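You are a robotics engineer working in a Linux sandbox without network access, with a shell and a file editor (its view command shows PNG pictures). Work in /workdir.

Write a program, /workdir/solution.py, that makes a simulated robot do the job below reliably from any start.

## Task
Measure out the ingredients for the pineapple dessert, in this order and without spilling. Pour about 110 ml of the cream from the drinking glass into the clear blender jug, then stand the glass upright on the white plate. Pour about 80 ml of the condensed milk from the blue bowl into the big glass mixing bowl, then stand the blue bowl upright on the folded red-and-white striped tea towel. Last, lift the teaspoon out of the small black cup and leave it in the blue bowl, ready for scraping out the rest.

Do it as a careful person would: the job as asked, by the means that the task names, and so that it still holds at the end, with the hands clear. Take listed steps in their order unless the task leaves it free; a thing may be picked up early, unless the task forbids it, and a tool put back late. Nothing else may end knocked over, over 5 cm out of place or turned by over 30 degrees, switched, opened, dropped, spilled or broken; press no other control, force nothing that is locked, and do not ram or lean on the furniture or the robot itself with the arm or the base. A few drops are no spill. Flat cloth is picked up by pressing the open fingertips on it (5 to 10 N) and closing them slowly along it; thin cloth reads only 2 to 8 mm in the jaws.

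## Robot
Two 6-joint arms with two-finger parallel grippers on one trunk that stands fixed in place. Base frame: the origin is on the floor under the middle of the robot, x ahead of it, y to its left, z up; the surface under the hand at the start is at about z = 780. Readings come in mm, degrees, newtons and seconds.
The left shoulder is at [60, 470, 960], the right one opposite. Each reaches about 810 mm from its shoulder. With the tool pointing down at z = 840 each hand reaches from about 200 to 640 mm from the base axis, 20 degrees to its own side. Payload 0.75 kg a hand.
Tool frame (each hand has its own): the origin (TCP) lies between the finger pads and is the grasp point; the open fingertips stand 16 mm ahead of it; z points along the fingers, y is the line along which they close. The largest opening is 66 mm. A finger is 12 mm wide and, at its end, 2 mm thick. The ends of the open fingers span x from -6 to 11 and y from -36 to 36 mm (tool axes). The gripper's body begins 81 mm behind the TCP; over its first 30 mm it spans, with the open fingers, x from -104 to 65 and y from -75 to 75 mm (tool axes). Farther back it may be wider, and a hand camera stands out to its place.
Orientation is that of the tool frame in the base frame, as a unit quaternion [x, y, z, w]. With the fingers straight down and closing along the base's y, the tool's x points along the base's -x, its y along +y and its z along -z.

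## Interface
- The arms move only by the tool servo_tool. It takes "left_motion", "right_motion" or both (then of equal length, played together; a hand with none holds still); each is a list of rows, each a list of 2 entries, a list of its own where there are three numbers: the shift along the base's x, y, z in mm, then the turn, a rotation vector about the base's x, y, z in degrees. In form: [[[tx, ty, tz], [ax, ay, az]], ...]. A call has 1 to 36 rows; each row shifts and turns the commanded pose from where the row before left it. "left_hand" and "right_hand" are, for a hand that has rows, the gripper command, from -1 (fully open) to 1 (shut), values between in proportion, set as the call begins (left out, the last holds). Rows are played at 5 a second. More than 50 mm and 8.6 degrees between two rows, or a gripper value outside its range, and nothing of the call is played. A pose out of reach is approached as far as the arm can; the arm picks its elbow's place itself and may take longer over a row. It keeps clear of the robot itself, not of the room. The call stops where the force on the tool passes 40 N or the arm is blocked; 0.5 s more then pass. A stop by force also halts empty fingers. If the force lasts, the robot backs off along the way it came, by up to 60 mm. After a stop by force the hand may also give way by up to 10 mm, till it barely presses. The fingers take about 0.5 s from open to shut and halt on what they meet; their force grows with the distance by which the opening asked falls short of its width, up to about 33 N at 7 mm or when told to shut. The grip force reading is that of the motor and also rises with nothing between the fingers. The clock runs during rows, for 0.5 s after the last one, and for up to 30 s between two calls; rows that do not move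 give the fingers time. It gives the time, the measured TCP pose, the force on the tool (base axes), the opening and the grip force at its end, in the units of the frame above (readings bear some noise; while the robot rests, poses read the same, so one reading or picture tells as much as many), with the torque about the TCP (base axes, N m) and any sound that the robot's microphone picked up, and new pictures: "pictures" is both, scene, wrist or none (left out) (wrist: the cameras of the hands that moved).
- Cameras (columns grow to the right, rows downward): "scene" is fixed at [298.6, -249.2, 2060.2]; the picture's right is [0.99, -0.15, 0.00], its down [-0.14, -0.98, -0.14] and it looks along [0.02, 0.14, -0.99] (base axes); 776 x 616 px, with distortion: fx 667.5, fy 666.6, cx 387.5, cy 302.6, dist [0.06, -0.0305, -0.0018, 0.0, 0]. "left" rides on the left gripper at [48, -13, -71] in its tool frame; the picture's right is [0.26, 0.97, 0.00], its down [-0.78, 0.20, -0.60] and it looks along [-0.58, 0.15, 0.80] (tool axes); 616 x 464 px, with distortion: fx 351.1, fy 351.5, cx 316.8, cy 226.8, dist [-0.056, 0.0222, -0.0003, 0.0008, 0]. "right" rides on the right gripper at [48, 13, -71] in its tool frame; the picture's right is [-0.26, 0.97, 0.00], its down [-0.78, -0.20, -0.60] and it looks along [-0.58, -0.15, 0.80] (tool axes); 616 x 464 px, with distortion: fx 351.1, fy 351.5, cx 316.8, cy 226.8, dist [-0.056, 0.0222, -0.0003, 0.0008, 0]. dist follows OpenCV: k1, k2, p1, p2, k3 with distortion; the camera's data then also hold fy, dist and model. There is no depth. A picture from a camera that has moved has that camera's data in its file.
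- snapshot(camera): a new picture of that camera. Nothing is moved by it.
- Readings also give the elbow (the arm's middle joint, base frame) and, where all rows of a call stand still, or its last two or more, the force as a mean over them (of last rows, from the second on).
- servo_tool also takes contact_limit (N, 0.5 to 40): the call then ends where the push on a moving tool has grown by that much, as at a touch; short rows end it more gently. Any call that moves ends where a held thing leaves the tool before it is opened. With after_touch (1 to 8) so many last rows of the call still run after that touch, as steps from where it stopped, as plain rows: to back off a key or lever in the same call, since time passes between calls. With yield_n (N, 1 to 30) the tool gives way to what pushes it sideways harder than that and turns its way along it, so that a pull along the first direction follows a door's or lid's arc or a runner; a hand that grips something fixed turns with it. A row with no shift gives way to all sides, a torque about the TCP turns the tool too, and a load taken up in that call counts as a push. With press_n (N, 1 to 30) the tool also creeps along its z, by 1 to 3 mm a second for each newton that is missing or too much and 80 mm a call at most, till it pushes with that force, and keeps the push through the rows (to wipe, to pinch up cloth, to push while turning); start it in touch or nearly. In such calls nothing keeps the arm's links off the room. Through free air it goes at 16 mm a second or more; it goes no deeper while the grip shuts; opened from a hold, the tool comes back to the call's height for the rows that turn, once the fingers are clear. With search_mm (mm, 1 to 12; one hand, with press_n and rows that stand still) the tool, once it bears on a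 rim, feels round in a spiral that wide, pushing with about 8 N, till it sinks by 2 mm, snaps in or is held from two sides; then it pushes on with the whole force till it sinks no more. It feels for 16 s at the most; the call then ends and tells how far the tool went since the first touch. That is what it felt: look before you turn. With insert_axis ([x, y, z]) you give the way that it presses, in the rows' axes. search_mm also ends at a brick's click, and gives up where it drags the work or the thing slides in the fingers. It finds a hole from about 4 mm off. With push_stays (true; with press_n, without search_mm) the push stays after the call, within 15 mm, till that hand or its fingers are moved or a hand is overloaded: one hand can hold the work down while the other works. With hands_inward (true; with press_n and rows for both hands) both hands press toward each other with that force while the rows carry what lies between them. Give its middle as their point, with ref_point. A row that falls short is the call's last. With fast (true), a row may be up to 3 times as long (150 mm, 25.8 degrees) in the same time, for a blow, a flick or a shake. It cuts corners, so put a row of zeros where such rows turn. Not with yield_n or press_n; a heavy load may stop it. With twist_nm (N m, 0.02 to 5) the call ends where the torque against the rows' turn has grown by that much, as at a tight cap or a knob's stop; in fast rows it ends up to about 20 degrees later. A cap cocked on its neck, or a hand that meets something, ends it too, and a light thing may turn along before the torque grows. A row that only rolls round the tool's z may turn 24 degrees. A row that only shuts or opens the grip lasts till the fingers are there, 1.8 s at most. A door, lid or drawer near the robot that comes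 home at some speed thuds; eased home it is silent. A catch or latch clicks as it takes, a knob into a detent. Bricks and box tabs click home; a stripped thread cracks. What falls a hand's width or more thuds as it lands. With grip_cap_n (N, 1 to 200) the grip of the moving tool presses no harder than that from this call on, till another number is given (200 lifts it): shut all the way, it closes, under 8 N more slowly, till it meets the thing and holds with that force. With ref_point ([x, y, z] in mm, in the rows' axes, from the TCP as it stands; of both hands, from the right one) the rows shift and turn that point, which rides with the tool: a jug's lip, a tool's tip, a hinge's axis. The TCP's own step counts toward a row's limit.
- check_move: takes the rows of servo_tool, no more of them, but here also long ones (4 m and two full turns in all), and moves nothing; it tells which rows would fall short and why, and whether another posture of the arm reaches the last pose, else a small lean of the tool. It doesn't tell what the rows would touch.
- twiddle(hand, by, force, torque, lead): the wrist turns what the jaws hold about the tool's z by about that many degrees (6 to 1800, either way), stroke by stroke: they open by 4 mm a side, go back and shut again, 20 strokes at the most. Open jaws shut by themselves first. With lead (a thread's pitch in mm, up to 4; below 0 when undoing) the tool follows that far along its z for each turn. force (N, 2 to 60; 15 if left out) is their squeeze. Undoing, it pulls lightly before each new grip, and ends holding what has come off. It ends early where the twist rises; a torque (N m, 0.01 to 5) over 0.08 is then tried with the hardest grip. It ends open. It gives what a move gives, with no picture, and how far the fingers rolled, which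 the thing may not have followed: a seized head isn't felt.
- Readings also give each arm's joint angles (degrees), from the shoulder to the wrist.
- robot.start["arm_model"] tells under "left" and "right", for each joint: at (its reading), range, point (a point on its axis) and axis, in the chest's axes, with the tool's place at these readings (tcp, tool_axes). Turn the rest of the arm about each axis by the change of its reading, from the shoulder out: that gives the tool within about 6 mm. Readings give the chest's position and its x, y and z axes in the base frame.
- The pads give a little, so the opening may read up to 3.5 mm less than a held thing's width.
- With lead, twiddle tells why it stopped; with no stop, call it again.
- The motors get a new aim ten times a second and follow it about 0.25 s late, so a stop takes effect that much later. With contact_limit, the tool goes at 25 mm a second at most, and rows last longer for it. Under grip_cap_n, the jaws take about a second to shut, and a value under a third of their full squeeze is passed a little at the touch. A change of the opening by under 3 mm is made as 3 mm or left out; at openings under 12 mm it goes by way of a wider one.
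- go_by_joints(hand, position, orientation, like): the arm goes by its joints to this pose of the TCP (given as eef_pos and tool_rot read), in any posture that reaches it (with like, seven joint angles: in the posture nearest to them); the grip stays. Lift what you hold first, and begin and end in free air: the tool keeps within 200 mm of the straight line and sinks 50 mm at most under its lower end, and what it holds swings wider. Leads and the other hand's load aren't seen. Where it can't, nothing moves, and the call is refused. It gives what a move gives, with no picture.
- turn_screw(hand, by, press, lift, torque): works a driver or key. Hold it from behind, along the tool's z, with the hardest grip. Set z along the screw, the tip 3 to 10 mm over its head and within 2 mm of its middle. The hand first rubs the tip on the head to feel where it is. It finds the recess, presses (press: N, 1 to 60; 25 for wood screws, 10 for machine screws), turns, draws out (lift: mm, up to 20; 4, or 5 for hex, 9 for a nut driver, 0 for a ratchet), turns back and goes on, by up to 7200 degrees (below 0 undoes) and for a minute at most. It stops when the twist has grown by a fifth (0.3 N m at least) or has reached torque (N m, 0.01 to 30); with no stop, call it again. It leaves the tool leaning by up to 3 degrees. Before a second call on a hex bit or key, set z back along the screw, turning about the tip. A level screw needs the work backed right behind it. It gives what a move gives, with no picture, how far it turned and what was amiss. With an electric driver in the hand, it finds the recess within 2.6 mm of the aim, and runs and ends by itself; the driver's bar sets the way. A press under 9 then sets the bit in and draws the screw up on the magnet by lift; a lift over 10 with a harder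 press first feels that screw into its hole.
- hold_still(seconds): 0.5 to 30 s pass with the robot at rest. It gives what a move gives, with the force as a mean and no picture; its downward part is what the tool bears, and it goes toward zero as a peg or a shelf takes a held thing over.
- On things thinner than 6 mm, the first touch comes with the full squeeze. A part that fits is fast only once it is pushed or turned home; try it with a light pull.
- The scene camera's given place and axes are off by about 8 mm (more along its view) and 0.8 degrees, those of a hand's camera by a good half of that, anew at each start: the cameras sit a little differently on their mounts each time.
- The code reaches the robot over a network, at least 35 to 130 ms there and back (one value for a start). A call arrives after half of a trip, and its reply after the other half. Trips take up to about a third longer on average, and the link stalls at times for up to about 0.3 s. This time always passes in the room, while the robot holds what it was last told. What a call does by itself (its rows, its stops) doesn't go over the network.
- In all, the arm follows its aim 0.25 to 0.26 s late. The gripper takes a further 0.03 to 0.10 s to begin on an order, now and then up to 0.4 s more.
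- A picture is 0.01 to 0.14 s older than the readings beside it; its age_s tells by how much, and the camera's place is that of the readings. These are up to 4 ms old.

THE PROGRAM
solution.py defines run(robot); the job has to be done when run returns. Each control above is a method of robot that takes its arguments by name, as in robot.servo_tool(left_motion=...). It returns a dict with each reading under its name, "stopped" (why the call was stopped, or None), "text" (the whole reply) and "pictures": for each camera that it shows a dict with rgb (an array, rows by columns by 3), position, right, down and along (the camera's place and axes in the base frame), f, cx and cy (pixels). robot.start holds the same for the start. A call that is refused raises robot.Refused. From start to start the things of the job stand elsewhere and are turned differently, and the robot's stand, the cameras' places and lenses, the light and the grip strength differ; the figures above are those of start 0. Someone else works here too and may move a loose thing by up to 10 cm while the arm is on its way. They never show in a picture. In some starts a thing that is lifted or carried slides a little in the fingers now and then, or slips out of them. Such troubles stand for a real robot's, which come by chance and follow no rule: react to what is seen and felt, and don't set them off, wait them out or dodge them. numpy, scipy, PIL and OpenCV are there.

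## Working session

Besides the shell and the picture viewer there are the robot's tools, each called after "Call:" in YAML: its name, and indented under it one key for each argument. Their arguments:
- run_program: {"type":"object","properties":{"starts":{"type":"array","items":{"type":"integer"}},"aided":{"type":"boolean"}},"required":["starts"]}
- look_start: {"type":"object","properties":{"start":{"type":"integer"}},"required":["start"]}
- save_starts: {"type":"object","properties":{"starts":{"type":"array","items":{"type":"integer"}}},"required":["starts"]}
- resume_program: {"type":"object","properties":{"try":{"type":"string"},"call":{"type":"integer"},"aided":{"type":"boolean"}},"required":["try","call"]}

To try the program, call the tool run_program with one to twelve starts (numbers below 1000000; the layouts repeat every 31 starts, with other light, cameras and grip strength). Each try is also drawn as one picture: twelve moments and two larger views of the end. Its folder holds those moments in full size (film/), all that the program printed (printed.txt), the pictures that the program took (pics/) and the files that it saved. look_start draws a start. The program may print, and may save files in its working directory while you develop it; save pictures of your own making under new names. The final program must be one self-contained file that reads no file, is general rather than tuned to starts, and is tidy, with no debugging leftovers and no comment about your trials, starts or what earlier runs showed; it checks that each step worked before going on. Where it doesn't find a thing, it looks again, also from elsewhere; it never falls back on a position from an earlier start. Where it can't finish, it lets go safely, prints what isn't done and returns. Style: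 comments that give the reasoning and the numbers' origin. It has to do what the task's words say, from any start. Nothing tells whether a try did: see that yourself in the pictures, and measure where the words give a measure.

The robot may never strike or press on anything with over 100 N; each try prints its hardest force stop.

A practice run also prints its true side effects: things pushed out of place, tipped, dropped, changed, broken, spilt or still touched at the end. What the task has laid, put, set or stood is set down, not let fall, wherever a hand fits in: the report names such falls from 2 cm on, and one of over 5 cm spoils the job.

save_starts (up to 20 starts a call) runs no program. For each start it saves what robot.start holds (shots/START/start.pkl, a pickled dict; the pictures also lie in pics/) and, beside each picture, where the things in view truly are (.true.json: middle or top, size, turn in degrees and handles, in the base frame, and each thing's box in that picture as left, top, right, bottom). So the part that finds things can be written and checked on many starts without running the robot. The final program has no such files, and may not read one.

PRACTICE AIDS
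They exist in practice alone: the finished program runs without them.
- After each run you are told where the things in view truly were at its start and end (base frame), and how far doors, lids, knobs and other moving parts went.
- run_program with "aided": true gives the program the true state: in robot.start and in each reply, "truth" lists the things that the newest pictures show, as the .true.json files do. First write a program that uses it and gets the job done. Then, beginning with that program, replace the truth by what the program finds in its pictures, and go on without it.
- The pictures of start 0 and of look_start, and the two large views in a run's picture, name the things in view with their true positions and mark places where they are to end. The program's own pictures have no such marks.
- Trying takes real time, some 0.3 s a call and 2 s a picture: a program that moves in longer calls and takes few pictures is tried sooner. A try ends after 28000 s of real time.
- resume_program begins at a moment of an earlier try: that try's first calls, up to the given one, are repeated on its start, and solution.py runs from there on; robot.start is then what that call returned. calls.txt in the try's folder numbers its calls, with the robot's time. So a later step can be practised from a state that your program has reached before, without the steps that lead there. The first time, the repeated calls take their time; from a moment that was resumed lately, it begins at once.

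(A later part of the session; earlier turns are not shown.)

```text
#223 standing p [-27.1  12.1 139.3] ax [ 31.   19.7 -44. ] lev 30.45 up [ 31.   19.7 -44. ] share 1.00 0.99 169.62
#225 standing p [-28.7  13.  137.2] ax [ 31.1  19.4 -44.1] lev 30.47 up [ 31.1  19.4 -44.1] share 1.00 1.00 169.47
#225 RESULT blue bowl 83.40 81.80
#228 spot tea towel [289.3  28.8 798. ] 0.40 on_stand
Poured 82 ml from the blue bowl.
#230 spot black cup [600.5  49.9 836. ] 0.86 survey
#231 spot saucepan [759.4  77.  878. ] 0.98 find
#231 spot mixing bowl [461.4 268.6 881. ] 0.30 find
#231 spot mixing bowl [460.9 264.6 881. ] 0.98 find
#231 spot blender jug [ 441.9 -139.6 1001. ] 0.78 find
#232 spoon 1.00 [581.2 127.2 881. ] [-10.6  42.6  36.8]
#232 best grip the teaspoon 17.28 
#235 spoon 1.00 [575.2 131.7 881. ] [-7.6 43.2 36.8]
#237 spoon 1.00 [580.9 128.9 871.9] [-3.5 43.7 36.8]
#239 spoon 1.00 [578.6 127.  876.7] [-6.6 43.4 36.8]
#241 spoon 1.00 [582.2 126.  879. ] [-3.6 43.7 36.8]
#244 best lay down the teaspoon 37.35 [20 36]
#249 standing p [ 14.9  10.3 126.7] ax [ 28.6  -9.7 -48.7] lev 0.00 up [ 28.6  -9.7 -48.7] share 0.92 0.00 516.35
#252 standing p [37.6 -0.9 95. ] ax [ 27.9  -9.4 -49.1] lev 0.00 up [ 27.9  -9.4 -49.1] share 0.93 0.00 516.35
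#254 standing p [52.3 -5.9 71.3] ax [ 27.7  -9.2 -49.3] lev 0.00 up [ 27.7  -9.2 -49.3] share 0.96 0.00 516.35
#260 best grip the blue bowl 23.13 -60
#263 standing p [-21.5  26.9 124.9] ax [ 31.5  17.7 -44.5] lev 0.00 up [ 31.5  17.7 -44.5] share 0.94 0.00 516.35
Done.

start 68: the program ran to its end; ended at 828 s after 289 calls; force stops 0; side effects: none; picture: runs/024_start68/film.png
truly, at the start (base frame, mm): drinking glass middle [512.0, -308.0, 826.0], turned 100.0 degrees; blender jug middle [430.0, -110.0, 891.0], turned -90.0 degrees; side plate middle [320.0, -443.0, 790.0], turned 19.0 degrees; blue bowl middle [460.0, 60.0, 811.0], turned -90.0 degrees; glass mixing bowl middle [460.0, 260.0, 830.0], turned -90.0 degrees; folded tea towel middle [290.0, 50.0, 788.0], turned -90.0 degrees; teaspoon middle [592.0, 74.0, 834.0], turned -75.0 degrees; filler cap middle [320.0, 650.0, 801.0], turned -90.0 degrees; blender lid middle [320.0, 650.0, 792.0], turned -90.0 degrees
truly, at the end (base frame, mm): drinking glass middle [326.0, -433.0, 832.0], turned 108.0 degrees; blender jug middle [430.0, -110.0, 891.0], turned -90.0 degrees; side plate middle [320.0, -443.0, 790.0], turned 19.0 degrees; blue bowl middle [289.0, 51.0, 827.0], turned -106.0 degrees; glass mixing bowl middle [460.0, 260.0, 830.0], turned -90.0 degrees; folded tea towel middle [290.0, 50.0, 788.0], turned -90.0 degrees; teaspoon middle [323.0, 69.0, 843.0], turned -151.0 degrees
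truly, parts that move: blender speed dial turns from 0 (shut) to 135 (open) degrees: 0 at the start, 0 to 0 on the way, 0 at the end; jug safety pin slides from 0 (shut) to 5 (open) mm: -0 at the start, -0 to -0 on the way, -0 at the end; pulse button slides from 0 (shut) to 3 (open) mm: -0 at the start, -0 to -0 on the way, -0 at the end
re 1.00 1.00 155.34 21.64
#205 stage 31.80 poured 18.92 short -14.35 lead -2.68
#206 spot blender jug [ 428.4 -132.9 1001. ] 0.64 hover
#206 spot white plate [ 320.8 -447.2  800. ] 0.99 hover
#206 spot mixing bowl [457.8 260.8 881. ] 0.41 hover
#206 spot mixing bowl [458.9 256.6 881. ] 0.82 hover
#206 spot tea towel [285.7  46.  798. ] 0.67 hover
#206 spot black cup [599.1  42.9 836. ] 0.79 hover
#206 spot saucepan [755.8  71.3 878. ] 0.64 hover
#206 best set down the blue bowl 26.29 -60
#210 spot tea towel [317.3  -9.6 798. ] 0.09 hover
#210 best uncover the tea towel 23.67 [-95.  164.5   0. ]
#212 spot tea towel [285.2  47.3 798. ] 0.64 survey
#217 held p [-4.  59.7 10.7] ax [ 30.5  19.2 -44.5] lev 31.91 up [ 30.9  19.7 -44. ] share 0.98 1.00 156.46 22.06
#234 best grip the blue bowl 27.11 -60
#236 standing p [-39.6  26.9 182.5] ax [ 32.   17.4 -44.2] lev 0.00 up [ 32.   17.4 -44.2] share 1.00 0.00 516.35
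#239 standing p [-30.9   9.2 142.4] ax [ 31.3  19.6 -43.8] lev 31.67 up [ 31.3  19.6 -43.8] share 1.00 1.00 158.58
#241 standing p [-30.6  10.8 140.2] ax [ 31.3  19.4 -43.9] lev 31.69 up [ 31.3  19.4 -43.9] share 1.00 1.00 158.46
#241 RESULT blue bowl 94.35 92.76
#244 spot tea towel [252.5  42.6 798. ] 0.45 on_stand
Poured 93 ml from the blue bowl.
#246 spot black cup [598.9  42.9 836. ] 0.81 survey
#247 spot saucepan [755.4  72.1 878. ] 0.65 find
#247 spot mixing bowl [459.9 260.6 881. ] 0.36 find
#247 spot mixing bowl [458.9 257.9 881. ] 1.00 find
#247 spot blender jug [ 428.4 -132.9 1001. ] 0.64 find
#248 spoon 1.00 [579.6 122.3 881. ] [-10.6  42.6  36.8]
#248 best grip the teaspoon 17.23 
#251 spoon 0.96 [579.6 129.8 881. ] [-10.6  42.6  36.8]
#253 spoon 1.00 [579.9 125.8 867.6] [-10.1  42.7  36.8]
#255 spoon 1.00 [579.2 123.8 871.6] [-10.6  42.6  36.8]
#257 spoon 0.98 [575.  123.9 875.5] [-13.3  41.8  36.8]
#262 spoon 0.99 [576.9 123.2 877.1] [-10.9  42.5  36.8]
#265 spoon 0.98 [574.9 123.  877.7] [-13.7  41.7  36.8]
#267 best lay down the teaspoon 31.38 [30 36]
#272 standing p [  0.9  13.  139.4] ax [ 29.4  -9.4 -48.3] lev 0.00 up [ 29.4  -9.4 -48.3] share 0.96 0.00 516.35
#276 standing p [39.   4.3 96.5] ax [ 29.4  -7.9 -48.6] lev 0.00 up [ 29.4  -7.9 -48.6] share 0.92 0.00 516.35
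#279 standing p [50.7 -1.3 69.8] ax [ 29.5  -8.2 -48.4] lev 0.00 up [ 29.5  -8.2 -48.4] share 0.96 0.00 516.35
#285 best grip the blue bowl 16.05 -60
#288 standing p [-27.4  19.1 131.9] ax [ 30.7  19.2 -44.4] lev 0.00 up [ 30.7  19.2 -44.4] share 0.98 0.00 516.35
Done.

start 70: the program ran to its end; ended at 1130 s after 401 calls; force stops 0; side effects: none; picture: runs/024_start70/film.png
truly, at the start (base frame, mm): drinking glass middle [512.0, -357.0, 826.0], turned 7.0 degrees; blender jug middle [430.0, -110.0, 891.0], turned -90.0 degrees; side plate middle [297.0, -461.0, 790.0], turned 4.0 degrees; blue bowl middle [460.0, 60.0, 811.0], turned -90.0 degrees; glass mixing bowl middle [460.0, 260.0, 830.0], turned -90.0 degrees; folded tea towel middle [290.0, 50.0, 788.0], turned -90.0 degrees; teaspoon middle [592.0, 74.0, 834.0], turned -75.0 degrees; filler cap middle [320.0, 650.0, 801.0], turned -90.0 degrees; blender lid middle [320.0, 650.0, 792.0], turned -90.0 degrees
truly, at the end (base frame, mm): drinking glass middle [298.0, -460.0, 832.0], turned 38.0 degrees; blender jug middle [430.0, -110.0, 891.0], turned -90.0 degrees; side plate middle [297.0, -461.0, 790.0], turned 4.0 degrees; blue bowl middle [298.0, 49.0, 827.0], turned -112.0 degrees; glass mixing bowl middle [460.0, 260.0, 830.0], turned -90.0 degrees; folded tea towel middle [290.0, 50.0, 788.0], turned -90.0 degrees; teaspoon middle [292.0, 88.0, 843.0], turned -82.0 degrees; filler cap middle [320.0, 650.0, 801.0], turned -90.0 degrees; blender lid middle [320.0, 650.0, 792.0], turned -90.0 degrees; kitchen scale tare button middle [504.0, 665.0, 799.0], slid to -0.0 (shut 0.0, open 2.0); whisk middle [610.0, 585.0, 807.0], turned 2.0 degrees; kitchen scale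 middle [590.0, 720.0, 789.0], turned -90.0 degrees
truly, parts that move: kitchen scale tare button slides from 0 (shut) to 2 (open) mm: -0 at the start, -0 to -0 on the way, -0 at the end; blender speed dial turns from 0 (shut) to 135 (open) degrees: 0 at the start, 0 to 0 on the way, 0 at the end; jug safety pin slides from 0 (shut) to 5 (open) mm: -0 at the start, -0 to -0 on the way, -0 at the end; pulse button slides from 0 (shut) to 3 (open) mm: -0 at the start, -0 to -0 on the way, -0 at the end
 jug [ 422.3 -151.8 1001. ] 0.77 hover
#322 spot white plate [ 295.8 -486.   800. ] 0.96 hover
#322 spot mixing bowl [448.3 243.6 881. ] 0.34 hover
#322 spot mixing bowl [451. 240. 881.] 0.83 hover
#322 spot tea towel [280.4  27.7 798. ] 0.66 hover
#322 spot black cup [591.  26. 836.] 0.84 hover
#322 spot saucepan [748.8  57.3 878. ] 0.83 hover
#322 best set down the blue bowl 26.29 -65
#326 spot tea towel [338.3  28.8 798. ] 0.22 hover
#326 best uncover the tea towel 24.78 [-140.    0.   70.]
#330 spot tea towel [280.   27.8 798. ] 0.68 survey
#334 held p [-5.  59.5 11. ] ax [ 31.3  19.7 -43.7] lev 29.62 up [ 32.2  21.8 -42.1] share 1.00 1.00 177.26 21.58
#350 best grip the blue bowl 27.83 -65
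#352 standing p [-35.8  34.2 187.5] ax [ 32.   17.3 -44.3] lev 0.00 up [ 32.   17.3 -44.3] share 1.00 0.00 516.35
#355 standing p [-32.3  10.1 141.7] ax [ 31.1  20.  -43.8] lev 29.28 up [ 31.1  20.  -43.8] share 1.00 1.00 180.39
#357 standing p [-31.6  11.2 141.2] ax [ 31.1  19.9 -43.9] lev 29.32 up [ 31.1  19.9 -43.9] share 1.00 1.00 180.04
#357 RESULT blue bowl 76.06 73.25
#360 spot tea towel [333.3  28.6 798. ] 0.44 on_stand
Poured 73 ml from the blue bowl.
#362 spot black cup [591.   26.7 836. ] 0.85 survey
#363 spot saucepan [748.   57.7 878. ] 0.83 find
#363 spot mixing bowl [331.6 131.2 881. ] 0.32 find
#363 spot mixing bowl [449.4 240.7 881. ] 1.00 find
#363 spot blender jug [ 422.  -151.5 1001. ] 0.76 find
#364 spoon 0.78 [568.4 108.5 881. ] [-13.6  41.7  36.8]
#364 best grip the teaspoon 20.06 
#367 spoon 0.94 [577.4 135.5 881. ] [-16.4  40.7  36.8]
#369 spoon 0.97 [575.5 123.9 865.9] [-19.6  39.3  36.8]
#372 spoon 1.00 [571.8 118.4 856.5] [-14.3  41.5  36.8]
#374 spoon 0.99 [568.  117.6 861.7] [-16.6  40.6  36.8]
#379 spoon 0.98 [568.8 119.7 866.8] [-16.7  40.6  36.8]
#381 best lay down the teaspoon 35.51 [80 36]
#385 standing p [-31.7 -15.6 136.2] ax [ 34.1   4.7 -45.8] lev 0.00 up [ 34.1   4.7 -45.8] share 0.85 0.00 516.35
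#385 best lay down the teaspoon 5.33 [100 36]
#388 standing p [  8.5   7.3 134.1] ax [ 33.2   6.6 -46.2] lev 0.00 up [ 33.2   6.6 -46.2] share 0.94 0.00 516.35
#390 standing p [37.8  8.8 98.5] ax [ 32.    6.7 -47. ] lev 0.00 up [ 32.    6.7 -47. ] share 0.92 0.00 516.35
#392 standing p [50.6  5.6 68.6] ax [ 32.3   6.3 -46.9] lev 0.00 up [ 32.3   6.3 -46.9] share 0.92 0.00 516.35
#397 best grip the blue bowl 9.67 -60
#400 standing p [-35.1  40.5 125.2] ax [ 31.   18.7 -44.4] lev 0.00 up [ 31.   18.7 -44.4] share 0.94 0.00 516.35
Done.

start 72: the program ran to its end; ended at 747 s after 265 calls; force stops 0; side effects: none; picture: runs/024_start72/film.png
truly, at the start (base frame, mm): drinking glass middle [607.0, -330.0, 826.0], turned -32.0 degrees; blender jug middle [430.0, -60.0, 891.0], turned -90.0 degrees; side plate middle [370.0, -393.0, 790.0], turned 41.0 degrees; blue bowl middle [460.0, 110.0, 811.0], turned -90.0 degrees; glass mixing bowl middle [460.0, 310.0, 830.0], turned -90.0 degrees; folded tea towel middle [290.0, 100.0, 788.0], turned -90.0 degrees; teaspoon middle [592.0, 124.0, 834.0], turned -75.0 degrees; filler cap middle [320.0, 700.0, 801.0], turned -90.0 degrees; blender lid middle [320.0, 700.0, 792.0], turned -90.0 degrees
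truly, at the end (base frame, mm): drinking glass middle [371.0, -392.0, 832.0], turned -12.0 degrees; blender jug middle [430.0, -60.0, 891.0], turned -90.0 degrees; side plate middle [370.0, -393.0, 790.0], turned 41.0 degrees; blue bowl middle [280.0, 98.0, 827.0], turned -101.0 degrees; glass mixing bowl middle [460.0, 310.0, 830.0], turned -90.0 degrees; folded tea towel middle [290.0, 100.0, 788.0], turned -90.0 degrees; teaspoon middle [290.0, 133.0, 842.0], turned -109.0 degrees; whisk middle [610.0, 635.0, 807.0], turned 2.0 degrees
truly, parts that move: blender speed dial turns from 0 (shut) to 135 (open) degrees: 0 at the start, 0 to 0 on the way, 0 at the end
48.00 -35
#180 before 5.86 lead -1.29
#191 held p [-3.1 59.9 10.8] ax [ 30.   18.9 -45. ] lev 30.81 up [ 30.8  19.1 -44.4] share 0.91 1.00 166.37 22.15
#191 stage 28.83 poured 7.84 short -1.98 lead -0.81
#192 spot blender jug [ 431.5  -68.4 1001. ] 0.70 hover
#192 spot white plate [ 373.7 -382.   800. ] 0.98 hover
#192 spot mixing bowl [472.2 294.6 881. ] 0.31 hover
#192 spot mixing bowl [459.8 321.2 881. ] 0.84 hover
#192 spot tea towel [285.5 108.8 798. ] 0.64 hover
#192 spot black cup [598.7 107.9 836. ] 0.85 hover
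#192 spot saucepan [757.2 136.8 878. ] 0.96 hover
#192 best set down the blue bowl 26.29 -55
#196 spot tea towel [309.4  33.1 798. ] 0.13 hover
#196 best uncover the tea towel 23.67 [-95.  164.5   0. ]
#198 spot tea towel [286.2 109.3 798. ] 0.62 survey
#203 held p [-3.  59.9 10.9] ax [ 29.9  18.9 -45.1] lev 30.84 up [ 30.1  18.8 -45. ] share 0.91 1.00 166.10 22.23
#220 best grip the blue bowl 24.79 -55
#222 standing p [-56.5  18.1 189.7] ax [ 30.8  19.4 -44.2] lev 0.00 up [ 30.8  19.4 -44.2] share 1.00 0.00 516.35
#224 standing p [-32.9  11.6 147.4] ax [ 30.1  20.2 -44.4] lev 30.60 up [ 30.1  20.2 -44.4] share 1.00 1.00 168.28
#226 standing p [-34.2  13.4 141.1] ax [ 30.7  19.6 -44.2] lev 30.63 up [ 30.7  19.6 -44.2] share 1.00 1.00 168.02
#226 RESULT blue bowl 81.98 81.10
#229 spot tea towel [338.4 110.4 798. ] 0.44 on_stand
Poured 81 ml from the blue bowl.
#231 spot black cup [598.7 107.9 836. ] 0.92 survey
#232 spot saucepan [757.2 136.8 878. ] 0.96 find
#232 spot mixing bowl [399.8 349.3 881. ] 0.28 find
#232 spot mixing bowl [459.2 322.1 881. ] 0.98 find
#232 spot blender jug [ 431.2  -67.8 1001. ] 0.69 find
#233 spoon 1.00 [579.4 185.3 881. ] [-10.6  42.6  36.8]
#233 best grip the teaspoon 27.31 
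#236 spoon 1.00 [577.9 171.8 881. ] [-4.6 43.7 36.8]
#238 spoon 1.00 [578.9 174.1 884. ] [-5.6 43.5 36.8]
#241 spoon 1.00 [581.4 176.2 887.5] [-3.5 43.8 36.8]
#246 spoon 1.00 [579.4 176.6 886.7] [-6.6 43.4 36.8]
#249 best lay down the teaspoon 39.55 [70 36]
#252 standing p [ 35.1  -0.5 130.3] ax [ 22.   -3.6 -52.8] lev 0.00 up [ 22.   -3.6 -52.8] share 0.93 0.00 516.35
#254 standing p [41.4 -4.5 90.6] ax [ 21.2  -2.3 -53.2] lev 0.00 up [ 21.2  -2.3 -53.2] share 0.94 0.00 516.35
#256 standing p [51.5 -2.9 67.2] ax [ 21.2  -2.6 -53.1] lev 0.00 up [ 21.2  -2.6 -53.1] share 0.91 0.00 516.35
#261 best grip the blue bowl 33.20 -60
#264 standing p [-30.1  10.6 144.7] ax [ 30.9  18.8 -44.4] lev 0.00 up [ 30.9  18.8 -44.4] share 0.98 0.00 516.35
Done.

start 73: the program ran to its end; ended at 613 s after 246 calls; force stops 0; side effects: none; picture: runs/024_start73/film.png
truly, at the start (base frame, mm): drinking glass middle [519.0, -373.0, 826.0], turned 107.0 degrees; blender jug middle [430.0, -60.0, 891.0], turned -90.0 degrees; side plate middle [298.0, -387.0, 790.0], turned -12.0 degrees; blue bowl middle [460.0, 110.0, 811.0], turned -90.0 degrees; glass mixing bowl middle [424.0, 342.0, 830.0], turned 89.0 degrees; folded tea towel middle [290.0, 100.0, 788.0], turned -90.0 degrees; teaspoon middle [592.0, 124.0, 834.0], turned -75.0 degrees; filler cap middle [320.0, 700.0, 801.0], turned -90.0 degrees; blender lid middle [320.0, 700.0, 792.0], turned -90.0 degrees
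truly, at the end (base frame, mm): drinking glass middle [294.0, -384.0, 832.0], turned 145.0 degrees; blender jug middle [430.0, -60.0, 891.0], turned -90.0 degrees; side plate middle [298.0, -387.0, 790.0], turned -12.0 degrees; blue bowl middle [288.0, 99.0, 827.0], turned -102.0 degrees; glass mixing bowl middle [424.0, 342.0, 830.0], turned 89.0 degrees; folded tea towel middle [290.0, 100.0, 788.0], turned -90.0 degrees; teaspoon middle [312.0, 131.0, 843.0], turned -129.0 degrees; filler cap middle [320.0, 700.0, 801.0], turned -90.0 degrees; blender lid middle [320.0, 700.0, 792.0], turned -90.0 degrees; whisk middle [610.0, 635.0, 807.0], turned 2.0 degrees
truly, parts that move: blender speed dial turns from 0 (shut) to 135 (open) degrees: 0 at the start, 0 to 0 on the way, 0 at the end; jug safety pin slides from 0 (shut) to 5 (open) mm: -0 at the start, -0 to -0 on the way, -0 at the end; pulse button slides from 0 (shut) to 3 (open) mm: -0 at the start, -0 to -0 on the way, -0 at the end
  19.8 -43.6] share 1.00 1.00 173.56 22.41
#162 stage 28.81 poured 29.33 short 3.24 lead -1.49
#163 spot blender jug [ 429.1  -89.8 1001. ] 0.57 hover
#163 spot white plate [ 298.8 -396.9  800. ] 0.82 hover
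#163 spot mixing bowl [338.  218.7 881. ] 0.39 hover
#163 spot mixing bowl [423.1 332.2 881. ] 0.50 hover
#163 spot tea towel [279.7  89.6 798. ] 0.66 hover
#163 spot black cup [599.3  82.5 836. ] 0.88 hover
#163 spot saucepan [753.9 114.7 878. ] 0.99 hover
#163 best set down the blue bowl 26.25 -60
#167 spot tea towel [244.3   3.9 798. ] 0.08 hover
#167 best uncover the tea towel 23.67 [ -95.  -164.5    0. ]
#169 spot tea towel [279.9  86.9 798. ] 0.64 survey
#176 held p [-3.8 59.8  9.8] ax [ 30.6  19.1 -44.5] lev 29.73 up [ 32.   19.2 -43.5] share 1.00 1.00 176.20 22.78
#192 best grip the blue bowl 26.54 -60
#194 standing p [-46.   31.2 181.6] ax [ 32.1  17.1 -44.3] lev 0.00 up [ 32.1  17.1 -44.3] share 1.00 0.00 516.35
#197 standing p [-31.1   8.1 140.1] ax [ 31.3  19.3 -43.9] lev 29.46 up [ 31.3  19.3 -43.9] share 1.00 0.98 178.66
#199 standing p [-31.5  11.9 134.7] ax [ 31.5  18.9 -44. ] lev 29.48 up [ 31.5  18.9 -44. ] share 1.00 1.00 178.54
#199 RESULT blue bowl 76.76 74.24
#202 spot tea towel [262.9  90.9 798. ] 0.64 on_stand
Poured 74 ml from the blue bowl.
#204 spot black cup [597.8  83.5 836. ] 0.91 survey
#205 spot saucepan [753.9 114.7 878. ] 0.99 find
#205 spot mixing bowl [426.7 330.4 881. ] 0.32 find
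#205 spot mixing bowl [422.7 330.7 881. ] 1.00 find
#205 spot blender jug [ 429.1  -90.8 1001. ] 0.57 find
#206 spoon 1.00 [578.5 164.8 881. ] [-10.6  42.6  36.8]
#206 best grip the teaspoon 30.57 
#209 spoon 1.00 [578.5 181.3 881. ] [-7.6 43.2 36.8]
#211 spoon 1.00 [580.9 175.6 876.1] [-5.1 43.6 36.8]
#213 spoon 1.00 [576.9 176.1 879.2] [-7.8 43.2 36.8]
#218 spoon 1.00 [576.5 171.2 881.2] [-7.9 43.2 36.8]
#223 spoon 1.00 [578.6 173.3 880.8] [-5.1 43.6 36.8]
#225 spoon 1.00 [575.6 173.  881.2] [-8.  43.2 36.8]
#227 best lay down the teaspoon 39.62 [50 36]
#232 standing p [ 11.3  22.1 124.2] ax [ 23.8 -15.2 -49.9] lev 0.00 up [ 23.8 -15.2 -49.9] share 0.94 0.00 516.35
#234 standing p [46.4  4.  93.2] ax [ 24.  -15.4 -49.7] lev 0.00 up [ 24.  -15.4 -49.7] share 0.94 0.00 516.35
#236 standing p [57.1 -5.2 68.4] ax [ 23.8 -14.7 -50. ] lev 0.00 up [ 23.8 -14.7 -50. ] share 0.94 0.00 516.35
#242 best grip the blue bowl 17.08 -55
#245 standing p [-39.6  28.1 129.8] ax [ 30.6  18.7 -44.7] lev 0.00 up [ 30.6  18.7 -44.7] share 0.94 0.00 516.35
Done.

start 76: the program ran to its end; ended at 871 s after 309 calls; force stops 0; side effects: none; picture: runs/024_start76/film.png
truly, at the start (base frame, mm): drinking glass middle [482.0, -363.0, 826.0], turned -76.0 degrees; blender jug middle [430.0, -110.0, 891.0], turned -90.0 degrees; side plate middle [306.0, -344.0, 790.0], turned 101.0 degrees; blue bowl middle [460.0, 60.0, 811.0], turned -90.0 degrees; glass mixing bowl middle [322.0, 315.0, 830.0], turned 86.0 degrees; folded tea towel middle [290.0, 50.0, 788.0], turned -90.0 degrees; teaspoon middle [592.0, 74.0, 834.0], turned -75.0 degrees; filler cap middle [320.0, 650.0, 801.0], turned -90.0 degrees; blender lid middle [320.0, 650.0, 792.0], turned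 -90.0 degrees
truly, at the end (base frame, mm): drinking glass middle [310.0, -345.0, 832.0], turned -50.0 degrees; blender jug middle [430.0, -110.0, 891.0], turned -90.0 degrees; side plate middle [306.0, -344.0, 790.0], turned 101.0 degrees; blue bowl middle [286.0, 52.0, 827.0], turned -99.0 degrees; glass mixing bowl middle [322.0, 315.0, 830.0], turned 86.0 degrees; folded tea towel middle [290.0, 50.0, 788.0], turned -90.0 degrees; teaspoon middle [592.0, 74.0, 834.0], turned -75.0 degrees; filler cap middle [320.0, 650.0, 801.0], turned -90.0 degrees; blender lid middle [320.0, 650.0, 792.0], turned -90.0 degrees; whisk middle [610.0, 585.0, 807.0], turned 2.0 degrees
truly, parts that move: kitchen scale tare button slides from 0 (shut) to 2 (open) mm: -0 at the start, -0 to -0 on the way, -0 at the end; blender speed dial turns from 0 (shut) to 135 (open) degrees: 0 at the start, 0 to 0 on the way, 0 at the end; jug safety pin slides from 0 (shut) to 5 (open) mm: -0 at the start, -0 to -0 on the way, -0 at the end; pulse button slides from 0 (shut) to 3 (open) mm: -0 at the start, -0 to -0 on the way, -0 at the end
ug [ 430.9 -134.1 1001. ] 0.63 find
#249 spoon 0.92 [579.1 123.9 881. ] [-10.6  42.6  36.8]
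#249 best grip the teaspoon 31.98 
#252 spoon 1.00 [598.6 101.4 881. ] [-19.2  39.4  36.8]
#254 spoon 0.85 [579.9 121.8 878.1] [-10.7  42.6  36.8]
Trying again: the teaspoon is no longer where it was.
#259 spot black cup [598.4  44.3 836. ] 0.81 survey
#260 spot saucepan [756.9  74.  878. ] 0.66 find
#260 spot mixing bowl [213.1 247.4 881. ] 0.29 find
#260 spot mixing bowl [319.1 315.4 881. ] 0.83 find
#260 spot blender jug [ 429.6 -133.5 1001. ] 0.64 find
#261 spoon 0.94 [579.1 123.7 881. ] [-10.6  42.6  36.8]
#261 best grip the teaspoon 31.98 
#264 spoon 0.99 [601.6  98.2 881. ] [-16.4  40.7  36.8]
#266 spoon 0.57 [590.6  96.4 878.3] [-6.6 43.4 36.8]
#269 spoon 0.84 [576.5 118.6 874.5] [-12.   42.2  36.8]
Trying again: the teaspoon is no longer where it was.
#275 spot black cup [598.3  44.5 836. ] 0.81 survey
#276 spot saucepan [755.9  74.  878. ] 0.66 find
#276 spot mixing bowl [333.5 308.7 881. ] 0.29 find
#276 spot mixing bowl [319.1 315.4 881. ] 0.83 find
#276 spot blender jug [ 430.9 -134.1 1001. ] 0.64 find
#277 spoon 0.92 [579.  123.8 881. ] [-10.6  42.6  36.8]
#277 best grip the teaspoon 31.98 
#280 spoon 1.00 [598.5 101.3 881. ] [-19.2  39.4  36.8]
#282 spoon 0.95 [578.  124.8 877.4] [-9.4 42.9 36.8]
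Trying again: the teaspoon is no longer where it was.
#288 spot black cup [598.3  44.4 836. ] 0.82 survey
#289 spot saucepan [756.9  74.  878. ] 0.66 find
#289 spot mixing bowl [333.6 308.6 881. ] 0.28 find
#289 spot mixing bowl [319.3 315.7 881. ] 0.83 find
#289 spot blender jug [ 429.6 -133.5 1001. ] 0.64 find
#290 spoon 0.94 [579.  123.7 881. ] [-10.6  42.6  36.8]
#290 best grip the teaspoon 31.98 
#293 spoon 0.97 [601.5  98.2 881. ] [-16.4  40.7  36.8]
#295 spoon 0.81 [583.2 113.7 880.4] [-9.8 42.8 36.8]
Trying again: the teaspoon is no longer where it was.
#300 spot black cup [598.6  44.8 836. ] 0.80 survey
#301 spot saucepan [755.9  74.  878. ] 0.66 find
#301 spot mixing bowl [333.7 308.6 881. ] 0.29 find
#301 spot mixing bowl [319.1 315.  881. ] 0.84 find
#301 spot blender jug [ 430.6 -133.5 1001. ] 0.64 find
#302 spoon 0.93 [575.9 124.6 881. ] [-13.6  41.7  36.8]
#302 best grip the teaspoon 34.93 
#305 spoon 1.00 [599.9 102.1 881. ] [-16.4  40.7  36.8]
#307 spoon 0.84 [581.3 124.  877.9] [-5.2 43.6 36.8]
Trying again: the teaspoon is no longer where it was.
Stopped: too many attempts with the teaspoon.
Not done: leaving the teaspoon in the blue bowl.

start 77: the program ran to its end; ended at 823 s after 282 calls; force stops 0; side effects: none; picture: runs/024_start77/film.png
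truly, at the start (base frame, mm): drinking glass middle [544.0, -359.0, 826.0], turned 37.0 degrees; blender jug middle [430.0, -60.0, 891.0], turned -90.0 degrees; side plate middle [308.0, -405.0, 790.0], turned -71.0 degrees; blue bowl middle [460.0, 110.0, 811.0], turned -90.0 degrees; glass mixing bowl middle [415.0, 332.0, 830.0], turned -179.0 degrees; folded tea towel middle [290.0, 100.0, 788.0], turned -90.0 degrees; teaspoon middle [592.0, 124.0, 834.0], turned -75.0 degrees; filler cap middle [320.0, 700.0, 801.0], turned -90.0 degrees; blender lid middle [320.0, 700.0, 792.0], turned -90.0 degrees
truly, at the end (base frame, mm): drinking glass middle [309.0, -405.0, 832.0], turned 70.0 degrees; blender jug middle [430.0, -60.0, 891.0], turned -90.0 degrees; side plate middle [308.0, -405.0, 790.0], turned -71.0 degrees; blue bowl middle [289.0, 104.0, 827.0], turned -98.0 degrees; glass mixing bowl middle [415.0, 332.0, 830.0], turned -179.0 degrees; folded tea towel middle [290.0, 100.0, 788.0], turned -90.0 degrees; teaspoon middle [303.0, 137.0, 842.0], turned -109.0 degrees; filler cap middle [320.0, 700.0, 801.0], turned -90.0 degrees; blender lid middle [320.0, 700.0, 792.0], turned -90.0 degrees; kitchen scale tare button middle [504.0, 715.0, 799.0], slid to -0.0 (shut 0.0, open 2.0); whisk middle [610.0, 635.0, 807.0], turned 2.0 degrees
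truly, parts that move: kitchen scale tare button slides from 0 (shut) to 2 (open) mm: -0 at the start, -0 to -0 on the way, -0 at the end; blender speed dial turns from 0 (shut) to 135 (open) degrees: 0 at the start, 0 to 0 on the way, 0 at the end; pulse button slides from 0 (shut) to 3 (open) mm: -0 at the start, -0 to -0 on the way, -0 at the end
 -30
#192 before 6.35 lead -1.45
#204 held p [-3.6 59.9 10.7] ax [ 30.4  19.  -44.7] lev 30.44 up [ 30.8  19.8 -44. ] share 1.00 1.00 169.75 22.13
#204 stage 28.93 poured 5.51 short 0.84 lead -1.24
#205 spot blender jug [ 433.4  -81.7 1001. ] 0.75 hover
#205 spot white plate [ 312.1 -401.4  800. ] 0.99 hover
#205 spot mixing bowl [420.9 329.5 881. ] 0.45 hover
#205 spot mixing bowl [416.4 329.5 881. ] 0.86 hover
#205 spot tea towel [291.7  98.6 798. ] 0.66 hover
#205 spot black cup [598.6  94.6 836. ] 0.88 hover
#205 spot saucepan [756.7 124.4 878. ] 0.98 hover
#205 best set down the blue bowl 26.29 -55
#209 spot tea towel [347.6  99.8 798. ] 0.19 hover
#209 best uncover the tea towel 24.78 [-121.2   70.    70. ]
#214 spot tea towel [292.4  97.9 798. ] 0.64 survey
#218 held p [-3.7 59.8 10.6] ax [ 30.2  19.3 -44.7] lev 30.25 up [ 31.3  19.5 -43.9] share 1.00 1.00 171.49 22.42
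#233 best grip the blue bowl 30.03 -55
#235 standing p [-47.   17.4 190.4] ax [ 31.   18.5 -44.5] lev 0.00 up [ 31.   18.5 -44.5] share 1.00 0.00 516.35
#238 standing p [-34.    8.8 137.9] ax [ 31.7  18.8 -43.9] lev 30.04 up [ 31.7  18.8 -43.9] share 1.00 1.00 173.34
#241 standing p [-31.5  10.7 134.2] ax [ 31.2  19.3 -44. ] lev 30.05 up [ 31.2  19.3 -44. ] share 1.00 1.00 173.31
#241 RESULT blue bowl 79.16 77.37
#244 spot tea towel [315.9 100.2 798. ] 0.47 on_stand
Poured 77 ml from the blue bowl.
#246 spot black cup [598.2  94.7 836. ] 0.93 survey
#247 spot saucepan [756.  123.7 878. ] 0.98 find
#247 spot mixing bowl [419.  330.5 881. ] 0.43 find
#247 spot mixing bowl [414.9 330.5 881. ] 1.00 find
#247 spot blender jug [ 433.   -80.9 1001. ] 0.73 find
#248 spoon 1.00 [578.9 176.  881. ] [-10.6  42.6  36.8]
#248 best grip the teaspoon 33.24 
#251 spoon 1.00 [574.4 182.  881. ] [-10.6  42.6  36.8]
#253 spoon 1.00 [578.7 175.9 870.6] [-8.3 43.1 36.8]
#258 spoon 1.00 [580.3 176.6 874.4] [-5.5 43.5 36.8]
#261 spoon 1.00 [579.9 174.5 876.6] [-5.7 43.5 36.8]
#264 best lay down the teaspoon 39.54 [70 36]
#268 standing p [ 13.6  17.7 137.2] ax [ 25.3  -9.6 -50.5] lev 0.00 up [ 25.3  -9.6 -50.5] share 0.93 0.00 516.35
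#270 standing p [48.8  4.4 95.3] ax [ 24.8  -8.2 -51. ] lev 0.00 up [ 24.8  -8.2 -51. ] share 0.91 0.00 516.35
#272 standing p [61.3  0.8 67.8] ax [ 24.5  -7.6 -51.2] lev 0.00 up [ 24.5  -7.6 -51.2] share 0.92 0.00 516.35
#278 best grip the blue bowl 20.02 -55
#281 standing p [-26.1  26.4 131.3] ax [ 30.8  18.5 -44.6] lev 0.00 up [ 30.8  18.5 -44.6] share 0.98 0.00 516.35
Done.

start 81: the program ran to its end; ended at 689 s after 253 calls; force stops 0; side effects: none; picture: runs/024_start81/film.png
truly, at the start (base frame, mm): drinking glass middle [556.0, -378.0, 826.0], turned 120.0 degrees; blender jug middle [368.0, -121.0, 891.0], turned -165.0 degrees; side plate middle [290.0, -365.0, 790.0], turned 18.0 degrees; blue bowl middle [460.0, 110.0, 811.0], turned -90.0 degrees; glass mixing bowl middle [460.0, 310.0, 830.0], turned -90.0 degrees; folded tea towel middle [290.0, 100.0, 788.0], turned -90.0 degrees; teaspoon middle [592.0, 124.0, 834.0], turned -75.0 degrees; filler cap middle [320.0, 700.0, 801.0], turned -90.0 degrees; blender lid middle [320.0, 700.0, 792.0], turned -90.0 degrees
truly, at the end (base frame, mm): drinking glass middle [293.0, -370.0, 832.0], turned 168.0 degrees; blender jug middle [368.0, -121.0, 891.0], turned -165.0 degrees; side plate middle [290.0, -365.0, 790.0], turned 18.0 degrees; blue bowl middle [299.0, 93.0, 827.0], turned -106.0 degrees; glass mixing bowl middle [460.0, 310.0, 830.0], turned -90.0 degrees; folded tea towel middle [290.0, 100.0, 788.0], turned -90.0 degrees; teaspoon middle [330.0, 101.0, 841.0], turned -163.0 degrees; filler cap middle [320.0, 700.0, 801.0], turned -90.0 degrees; blender lid middle [320.0, 700.0, 792.0], turned -90.0 degrees; kitchen scale tare button middle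 [504.0, 715.0, 799.0], slid to -0.0 (shut 0.0, open 2.0); whisk middle [610.0, 635.0, 807.0], turned 2.0 degrees
truly, parts that move: kitchen scale tare button slides from 0 (shut) to 2 (open) mm: -0 at the start, -0 to -0 on the way, -0 at the end; blender speed dial turns from 0 (shut) to 135 (open) degrees: 0 at the start, 0 to 0 on the way, 0 at the end; jug safety pin slides from 0 (shut) to 5 (open) mm: -0 at the start, -0 to -0 on the way, -0 at the end; pulse button slides from 0 (shut) to 3 (open) mm: -0 at the start, -0 to -0 on the way, -0 at the end
8] share 0.98 1.00 172.34 21.59
#172 stage 27.94 poured 7.79 short 1.90 lead -0.50
#173 spot blender jug [ 337.6 -133.8 1001. ] 0.81 hover
#173 spot white plate [ 282.3 -370.1  800. ] 0.97 hover
#173 spot mixing bowl [464.7 326.8 881. ] 0.39 hover
#173 spot mixing bowl [445.  300.7 881. ] 0.94 hover
#173 spot tea towel [278.5  88.1 798. ] 0.66 hover
#173 spot black cup [584.4  90.  836. ] 0.87 hover
#173 spot saucepan [741.4 117.7 878. ] 0.97 hover
#173 best set down the blue bowl 26.24 -60
#177 spot tea towel [315.7  63.7 798. ] 0.23 hover
#177 best uncover the tea towel 24.78 [ 70.  121.2  70. ]
#181 spot tea towel [279.7  90.5 798. ] 0.69 survey
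#185 held p [-4.3 59.4 11.1] ax [ 30.6  20.  -44.1] lev 30.03 up [ 31.5  20.3 -43.4] share 1.00 1.00 173.48 22.17
#203 best grip the blue bowl 21.17 -60
#205 standing p [-38.7  29.6 189.5] ax [ 31.4  18.5 -44.2] lev 0.00 up [ 31.4  18.5 -44.2] share 1.00 0.00 516.35
#208 standing p [-19.2  12.1 141.8] ax [ 31.   20.1 -43.8] lev 29.84 up [ 31.   20.1 -43.8] share 1.00 1.00 175.22
#210 standing p [-21.   14.7 138.1] ax [ 31.   19.3 -44.1] lev 29.85 up [ 31.   19.3 -44.1] share 1.00 1.00 175.07
#210 RESULT blue bowl 78.10 76.70
#213 spot tea towel [304.3  87.7 798. ] 0.50 on_stand
Poured 77 ml from the blue bowl.
#215 spot black cup [584.4  89.7 836. ] 0.93 survey
#216 spot saucepan [741.8 118.  878. ] 0.97 find
#216 spot mixing bowl [449. 303. 881.] 0.40 find
#216 spot mixing bowl [446.  300.7 881. ] 0.96 find
#216 spot blender jug [ 337.  -133.2 1001. ] 0.80 find
#217 spoon 1.00 [565.1 167.  881. ] [-10.6  42.6  36.8]
#217 best grip the teaspoon 30.61 
#220 spoon 1.00 [587.6 167.  881. ] [-10.6  42.6  36.8]
#222 spoon 0.97 [584.  164.5 890.8] [-10.7  42.6  36.8]
#224 spoon 0.99 [581.9 165.5 896. ] [-11.6  42.3  36.8]
#226 spoon 1.00 [580.6 166.5 893.7] [-11.5  42.3  36.8]
#231 spoon 0.99 [578.2 167.7 887.8] [-14.5  41.4  36.8]
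#233 spoon 0.96 [577.2 172.3 887.3] [-11.7  42.3  36.8]
#235 best lay down the teaspoon 39.84 [20 36]
#239 standing p [ 27.8 -13.  120.6] ax [ 20.6   1.2 -53.4] lev 0.00 up [ 20.6   1.2 -53.4] share 0.93 0.00 516.35
#242 standing p [37.5  1.8 94.4] ax [ 21.7   2.7 -53. ] lev 0.00 up [ 21.7   2.7 -53. ] share 0.95 0.00 516.35
#244 standing p [50.6  3.9 68.1] ax [ 21.2   3.1 -53.1] lev 0.00 up [ 21.2   3.1 -53.1] share 0.95 0.00 516.35
#249 best grip the blue bowl 29.28 -60
#252 standing p [-28.    5.9 137.5] ax [ 30.5  18.9 -44.7] lev 0.00 up [ 30.5  18.9 -44.7] share 0.98 0.00 516.35
Done.

start 82: the program ran to its end; ended at 1057 s after 362 calls; force stops 0; side effects: none; picture: runs/024_start82/film.png
truly, at the start (base frame, mm): drinking glass middle [559.0, -351.0, 826.0], turned 142.0 degrees; blender jug middle [430.0, -60.0, 891.0], turned -90.0 degrees; side plate middle [304.0, -392.0, 790.0], turned 126.0 degrees; blue bowl middle [460.0, 110.0, 811.0], turned -90.0 degrees; glass mixing bowl middle [449.0, 336.0, 830.0], turned -174.0 degrees; folded tea towel middle [290.0, 100.0, 788.0], turned -90.0 degrees; teaspoon middle [592.0, 124.0, 834.0], turned -75.0 degrees; filler cap middle [320.0, 700.0, 801.0], turned -90.0 degrees; blender lid middle [320.0, 700.0, 792.0], turned -90.0 degrees
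truly, at the end (base frame, mm): drinking glass middle [302.0, -389.0, 832.0], turned 177.0 degrees; blender jug middle [430.0, -60.0, 891.0], turned -90.0 degrees; side plate middle [304.0, -392.0, 790.0], turned 126.0 degrees; blue bowl middle [279.0, 106.0, 827.0], turned -89.0 degrees; glass mixing bowl middle [449.0, 336.0, 830.0], turned -174.0 degrees; folded tea towel middle [290.0, 100.0, 788.0], turned -90.0 degrees; teaspoon middle [313.0, 122.0, 842.0], turned -153.0 degrees; filler cap middle [320.0, 700.0, 801.0], turned -90.0 degrees; blender lid middle [320.0, 700.0, 792.0], turned -90.0 degrees; kitchen scale tare button middle [504.0, 715.0, 799.0], slid to -0.0 (shut 0.0, open 2.0); whisk middle [610.0, 635.0, 807.0], turned 2.0 degrees
truly, parts that move: kitchen scale tare button slides from 0 (shut) to 2 (open) mm: -0 at the start, -0 to -0 on the way, -0 at the end; blender speed dial turns from 0 (shut) to 135 (open) degrees: 0 at the start, 0 to 0 on the way, 0 at the end; jug safety pin slides from 0 (shut) to 5 (open) mm: -0 at the start, -0 to -0 on the way, -0 at the end; pulse button slides from 0 (shut) to 3 (open) mm: -0 at the start, -0 to -0 on the way, -0 at the end
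5
#273 before 19.11 lead -3.81
#285 held p [-4.3 59.7 11.6] ax [ 30.4  19.3 -44.5] lev 30.81 up [ 31.1  20.2 -43.7] share 1.00 1.00 166.36 21.26
#285 stage 31.10 poured 21.76 short -2.65 lead -3.08
#286 spot blender jug [ 430.7  -68.4 1001. ] 0.70 hover
#286 spot white plate [ 302.1 -378.8  800. ] 1.00 hover
#286 spot mixing bowl [445.7 327.  881. ] 0.43 hover
#286 spot mixing bowl [450.  335.9 881. ] 0.68 hover
#286 spot tea towel [286.9 109.7 798. ] 0.64 hover
#286 spot black cup [604.8 104.  836. ] 0.79 hover
#286 spot saucepan [761.4 128.9 878. ] 0.99 hover
#286 best set down the blue bowl 26.29 -55
#290 spot tea towel [247.6  84.1 798. ] 0.20 hover
#290 best uncover the tea towel 24.78 [ 70.  121.2  70. ]
#294 spot tea towel [287.8 109.7 798. ] 0.65 survey
#298 held p [-4.3 59.6 11.6] ax [ 30.3  19.5 -44.6] lev 30.68 up [ 30.9  19.6 -44.1] share 0.98 1.00 167.52 21.45
#313 best grip the blue bowl 27.15 -55
#315 standing p [-51.4  18.6 186.7] ax [ 31.3  18.1 -44.5] lev 0.00 up [ 31.3  18.1 -44.5] share 1.00 0.00 516.35
#318 standing p [-37.1  14.2 138.2] ax [ 30.7  19.4 -44.3] lev 30.49 up [ 30.7  19.4 -44.3] share 1.00 1.00 169.24
#320 standing p [-36.4  15.5 136.4] ax [ 30.9  19.1 -44.3] lev 30.51 up [ 30.9  19.1 -44.3] share 1.00 1.00 169.05
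#320 RESULT blue bowl 82.65 81.26
#323 spot tea towel [272.6 108.6 798. ] 0.61 on_stand
Poured 81 ml from the blue bowl.
#325 spot black cup [604.2 104.1 836. ] 0.89 survey
#326 spot saucepan [761.4 128.9 878. ] 0.99 find
#326 spot mixing bowl [446.  327.9 881. ] 0.33 find
#326 spot mixing bowl [449.1 338.4 881. ] 0.78 find
#326 spot blender jug [ 430.7  -69.4 1001. ] 0.70 find
#327 spoon 1.00 [584.9 181.5 881. ] [-10.6  42.6  36.8]
#327 best grip the teaspoon 29.49 
#330 spoon 1.00 [581.9 175.5 881. ] [-7.6 43.2 36.8]
#332 spoon 1.00 [579.9 176.  874.7] [-9.7 42.8 36.8]
#334 spoon 1.00 [578.2 175.6 881. ] [-10.6  42.6  36.8]
#339 spoon 1.00 [577.8 173.3 881.5] [-10.8  42.5  36.8]
#342 best lay down the teaspoon 39.92 [30 36]
#347 standing p [ 29.5   1.7 134.5] ax [ 21.3  -9.6 -52.3] lev 0.00 up [ 21.3  -9.6 -52.3] share 0.91 0.00 516.35
#350 standing p [42.9  1.7 90.9] ax [ 22.2  -8.6 -52.1] lev 0.00 up [ 22.2  -8.6 -52.1] share 0.90 0.00 516.35
#352 standing p [54.5 -1.4 66.5] ax [ 21.8  -8.4 -52.3] lev 0.00 up [ 21.8  -8.4 -52.3] share 0.93 0.00 516.35
#358 best grip the blue bowl 27.11 -60
#361 standing p [-27.6   6.8 140.8] ax [ 30.4  19.4 -44.5] lev 0.00 up [ 30.4  19.4 -44.5] share 0.92 0.00 516.35
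Done.

start 83: the program ran to its end; ended at 723 s after 267 calls; force stops 0; side effects: none; picture: runs/024_start83/film.png
truly, at the start (base frame, mm): drinking glass middle [587.0, -301.0, 826.0], turned 136.0 degrees; blender jug middle [430.0, -60.0, 891.0], turned -90.0 degrees; side plate middle [311.0, -364.0, 790.0], turned 99.0 degrees; blue bowl middle [460.0, 110.0, 811.0], turned -90.0 degrees; glass mixing bowl middle [460.0, 310.0, 830.0], turned -90.0 degrees; folded tea towel middle [290.0, 100.0, 788.0], turned -90.0 degrees; teaspoon middle [592.0, 124.0, 834.0], turned -75.0 degrees; filler cap middle [320.0, 700.0, 801.0], turned -90.0 degrees; blender lid middle [320.0, 700.0, 792.0], turned -90.0 degrees
truly, at the end (base frame, mm): drinking glass middle [318.0, -364.0, 832.0], turned 172.0 degrees; blender jug middle [430.0, -60.0, 891.0], turned -90.0 degrees; side plate middle [311.0, -364.0, 790.0], turned 99.0 degrees; blue bowl middle [288.0, 94.0, 827.0], turned -101.0 degrees; glass mixing bowl middle [460.0, 310.0, 830.0], turned -90.0 degrees; folded tea towel middle [290.0, 100.0, 788.0], turned -90.0 degrees; teaspoon middle [295.0, 132.0, 843.0], turned -98.0 degrees
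truly, parts that move: blender speed dial turns from 0 (shut) to 135 (open) degrees: 0 at the start, 0 to 0 on the way, 0 at the end; jug safety pin slides from 0 (shut) to 5 (open) mm: -0 at the start, -0 to -0 on the way, -0 at the end
8.00 -35
#183 before 19.24 lead -1.05
#194 held p [-4.3 59.6 10.8] ax [ 31.2  19.2 -44.1] lev 30.08 up [ 32.1  19.3 -43.4] share 1.00 1.00 173.00 21.62
#194 stage 27.70 poured 15.49 short 3.75 lead -0.31
#195 spot blender jug [ 424.6  -85.5 1001. ] 0.71 hover
#195 spot white plate [ 306.3 -371.2  800. ] 0.97 hover
#195 spot mixing bowl [464.5 303.9 881. ] 0.44 hover
#195 spot mixing bowl [455.5 305.2 881. ] 0.78 hover
#195 spot tea towel [284.   95.4 798. ] 0.67 hover
#195 spot black cup [594.   89.6 836. ] 0.83 hover
#195 spot saucepan [752.3 119.5 878. ] 0.98 hover
#195 best set down the blue bowl 26.29 -55
#199 spot tea towel [362.1 121.9 798. ] 0.13 hover
#199 best uncover the tea towel 23.67 [-95.  164.5   0. ]
#201 spot tea towel [286.8  95.8 798. ] 0.63 survey
#206 held p [-4.3 59.7 11.3] ax [ 31.   19.2 -44.2] lev 30.04 up [ 31.5  19.6 -43.7] share 1.00 1.00 173.40 21.26
#224 best grip the blue bowl 21.41 -55
#226 standing p [-53.1  37.8 184.8] ax [ 31.8  17.8 -44.2] lev 0.00 up [ 31.8  17.8 -44.2] share 1.00 0.00 516.35
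#229 standing p [-31.7  17.3 145.1] ax [ 30.5  19.9 -44.2] lev 29.67 up [ 30.5  19.9 -44.2] share 1.00 0.97 176.75
#231 standing p [-32.2  17.4 143.2] ax [ 30.9  19.7 -44. ] lev 29.68 up [ 30.9  19.7 -44. ] share 1.00 0.97 176.67
#231 RESULT blue bowl 76.25 74.40
#234 spot tea towel [307.9  96.7 798. ] 0.52 on_stand
Poured 74 ml from the blue bowl.
#236 spot black cup [593.8  89.8 836. ] 0.92 survey
#237 spot saucepan [752.3 119.5 878. ] 0.97 find
#237 spot mixing bowl [460.1 301.9 881. ] 0.41 find
#237 spot mixing bowl [455.8 304.4 881. ] 1.00 find
#237 spot blender jug [ 424.6  -85.5 1001. ] 0.70 find
#238 spoon 1.00 [574.5 169.2 881. ] [-10.6  42.6  36.8]
#238 best grip the teaspoon 25.66 
#241 spoon 1.00 [579.  179.7 881. ] [-4.6 43.7 36.8]
#243 spoon 1.00 [578.  174.2 873.9] [-6.2 43.5 36.8]
#245 spoon 1.00 [579.2 174.8 880.5] [-5.9 43.5 36.8]
#247 spoon 1.00 [578.4 178.5 881.5] [-6.  43.5 36.8]
#250 best lay down the teaspoon 39.02 [80 36]
#254 standing p [ 14.4  -1.2 129.3] ax [ 25.1  -1.2 -51.5] lev 0.00 up [ 25.1  -1.2 -51.5] share 0.93 0.00 516.35
#256 standing p [44.1  0.1 94.2] ax [ 24.8   0.4 -51.7] lev 0.00 up [ 24.8   0.4 -51.7] share 0.96 0.00 516.35
#258 standing p [56.9  1.5 69.5] ax [ 24.9   0.2 -51.6] lev 0.00 up [ 24.9   0.2 -51.6] share 0.92 0.00 516.35
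#263 best grip the blue bowl 22.31 -55
#266 standing p [-37.8  23.7 141.5] ax [ 30.8  19.  -44.4] lev 0.00 up [ 30.8  19.  -44.4] share 0.98 0.00 516.35
Done.
```

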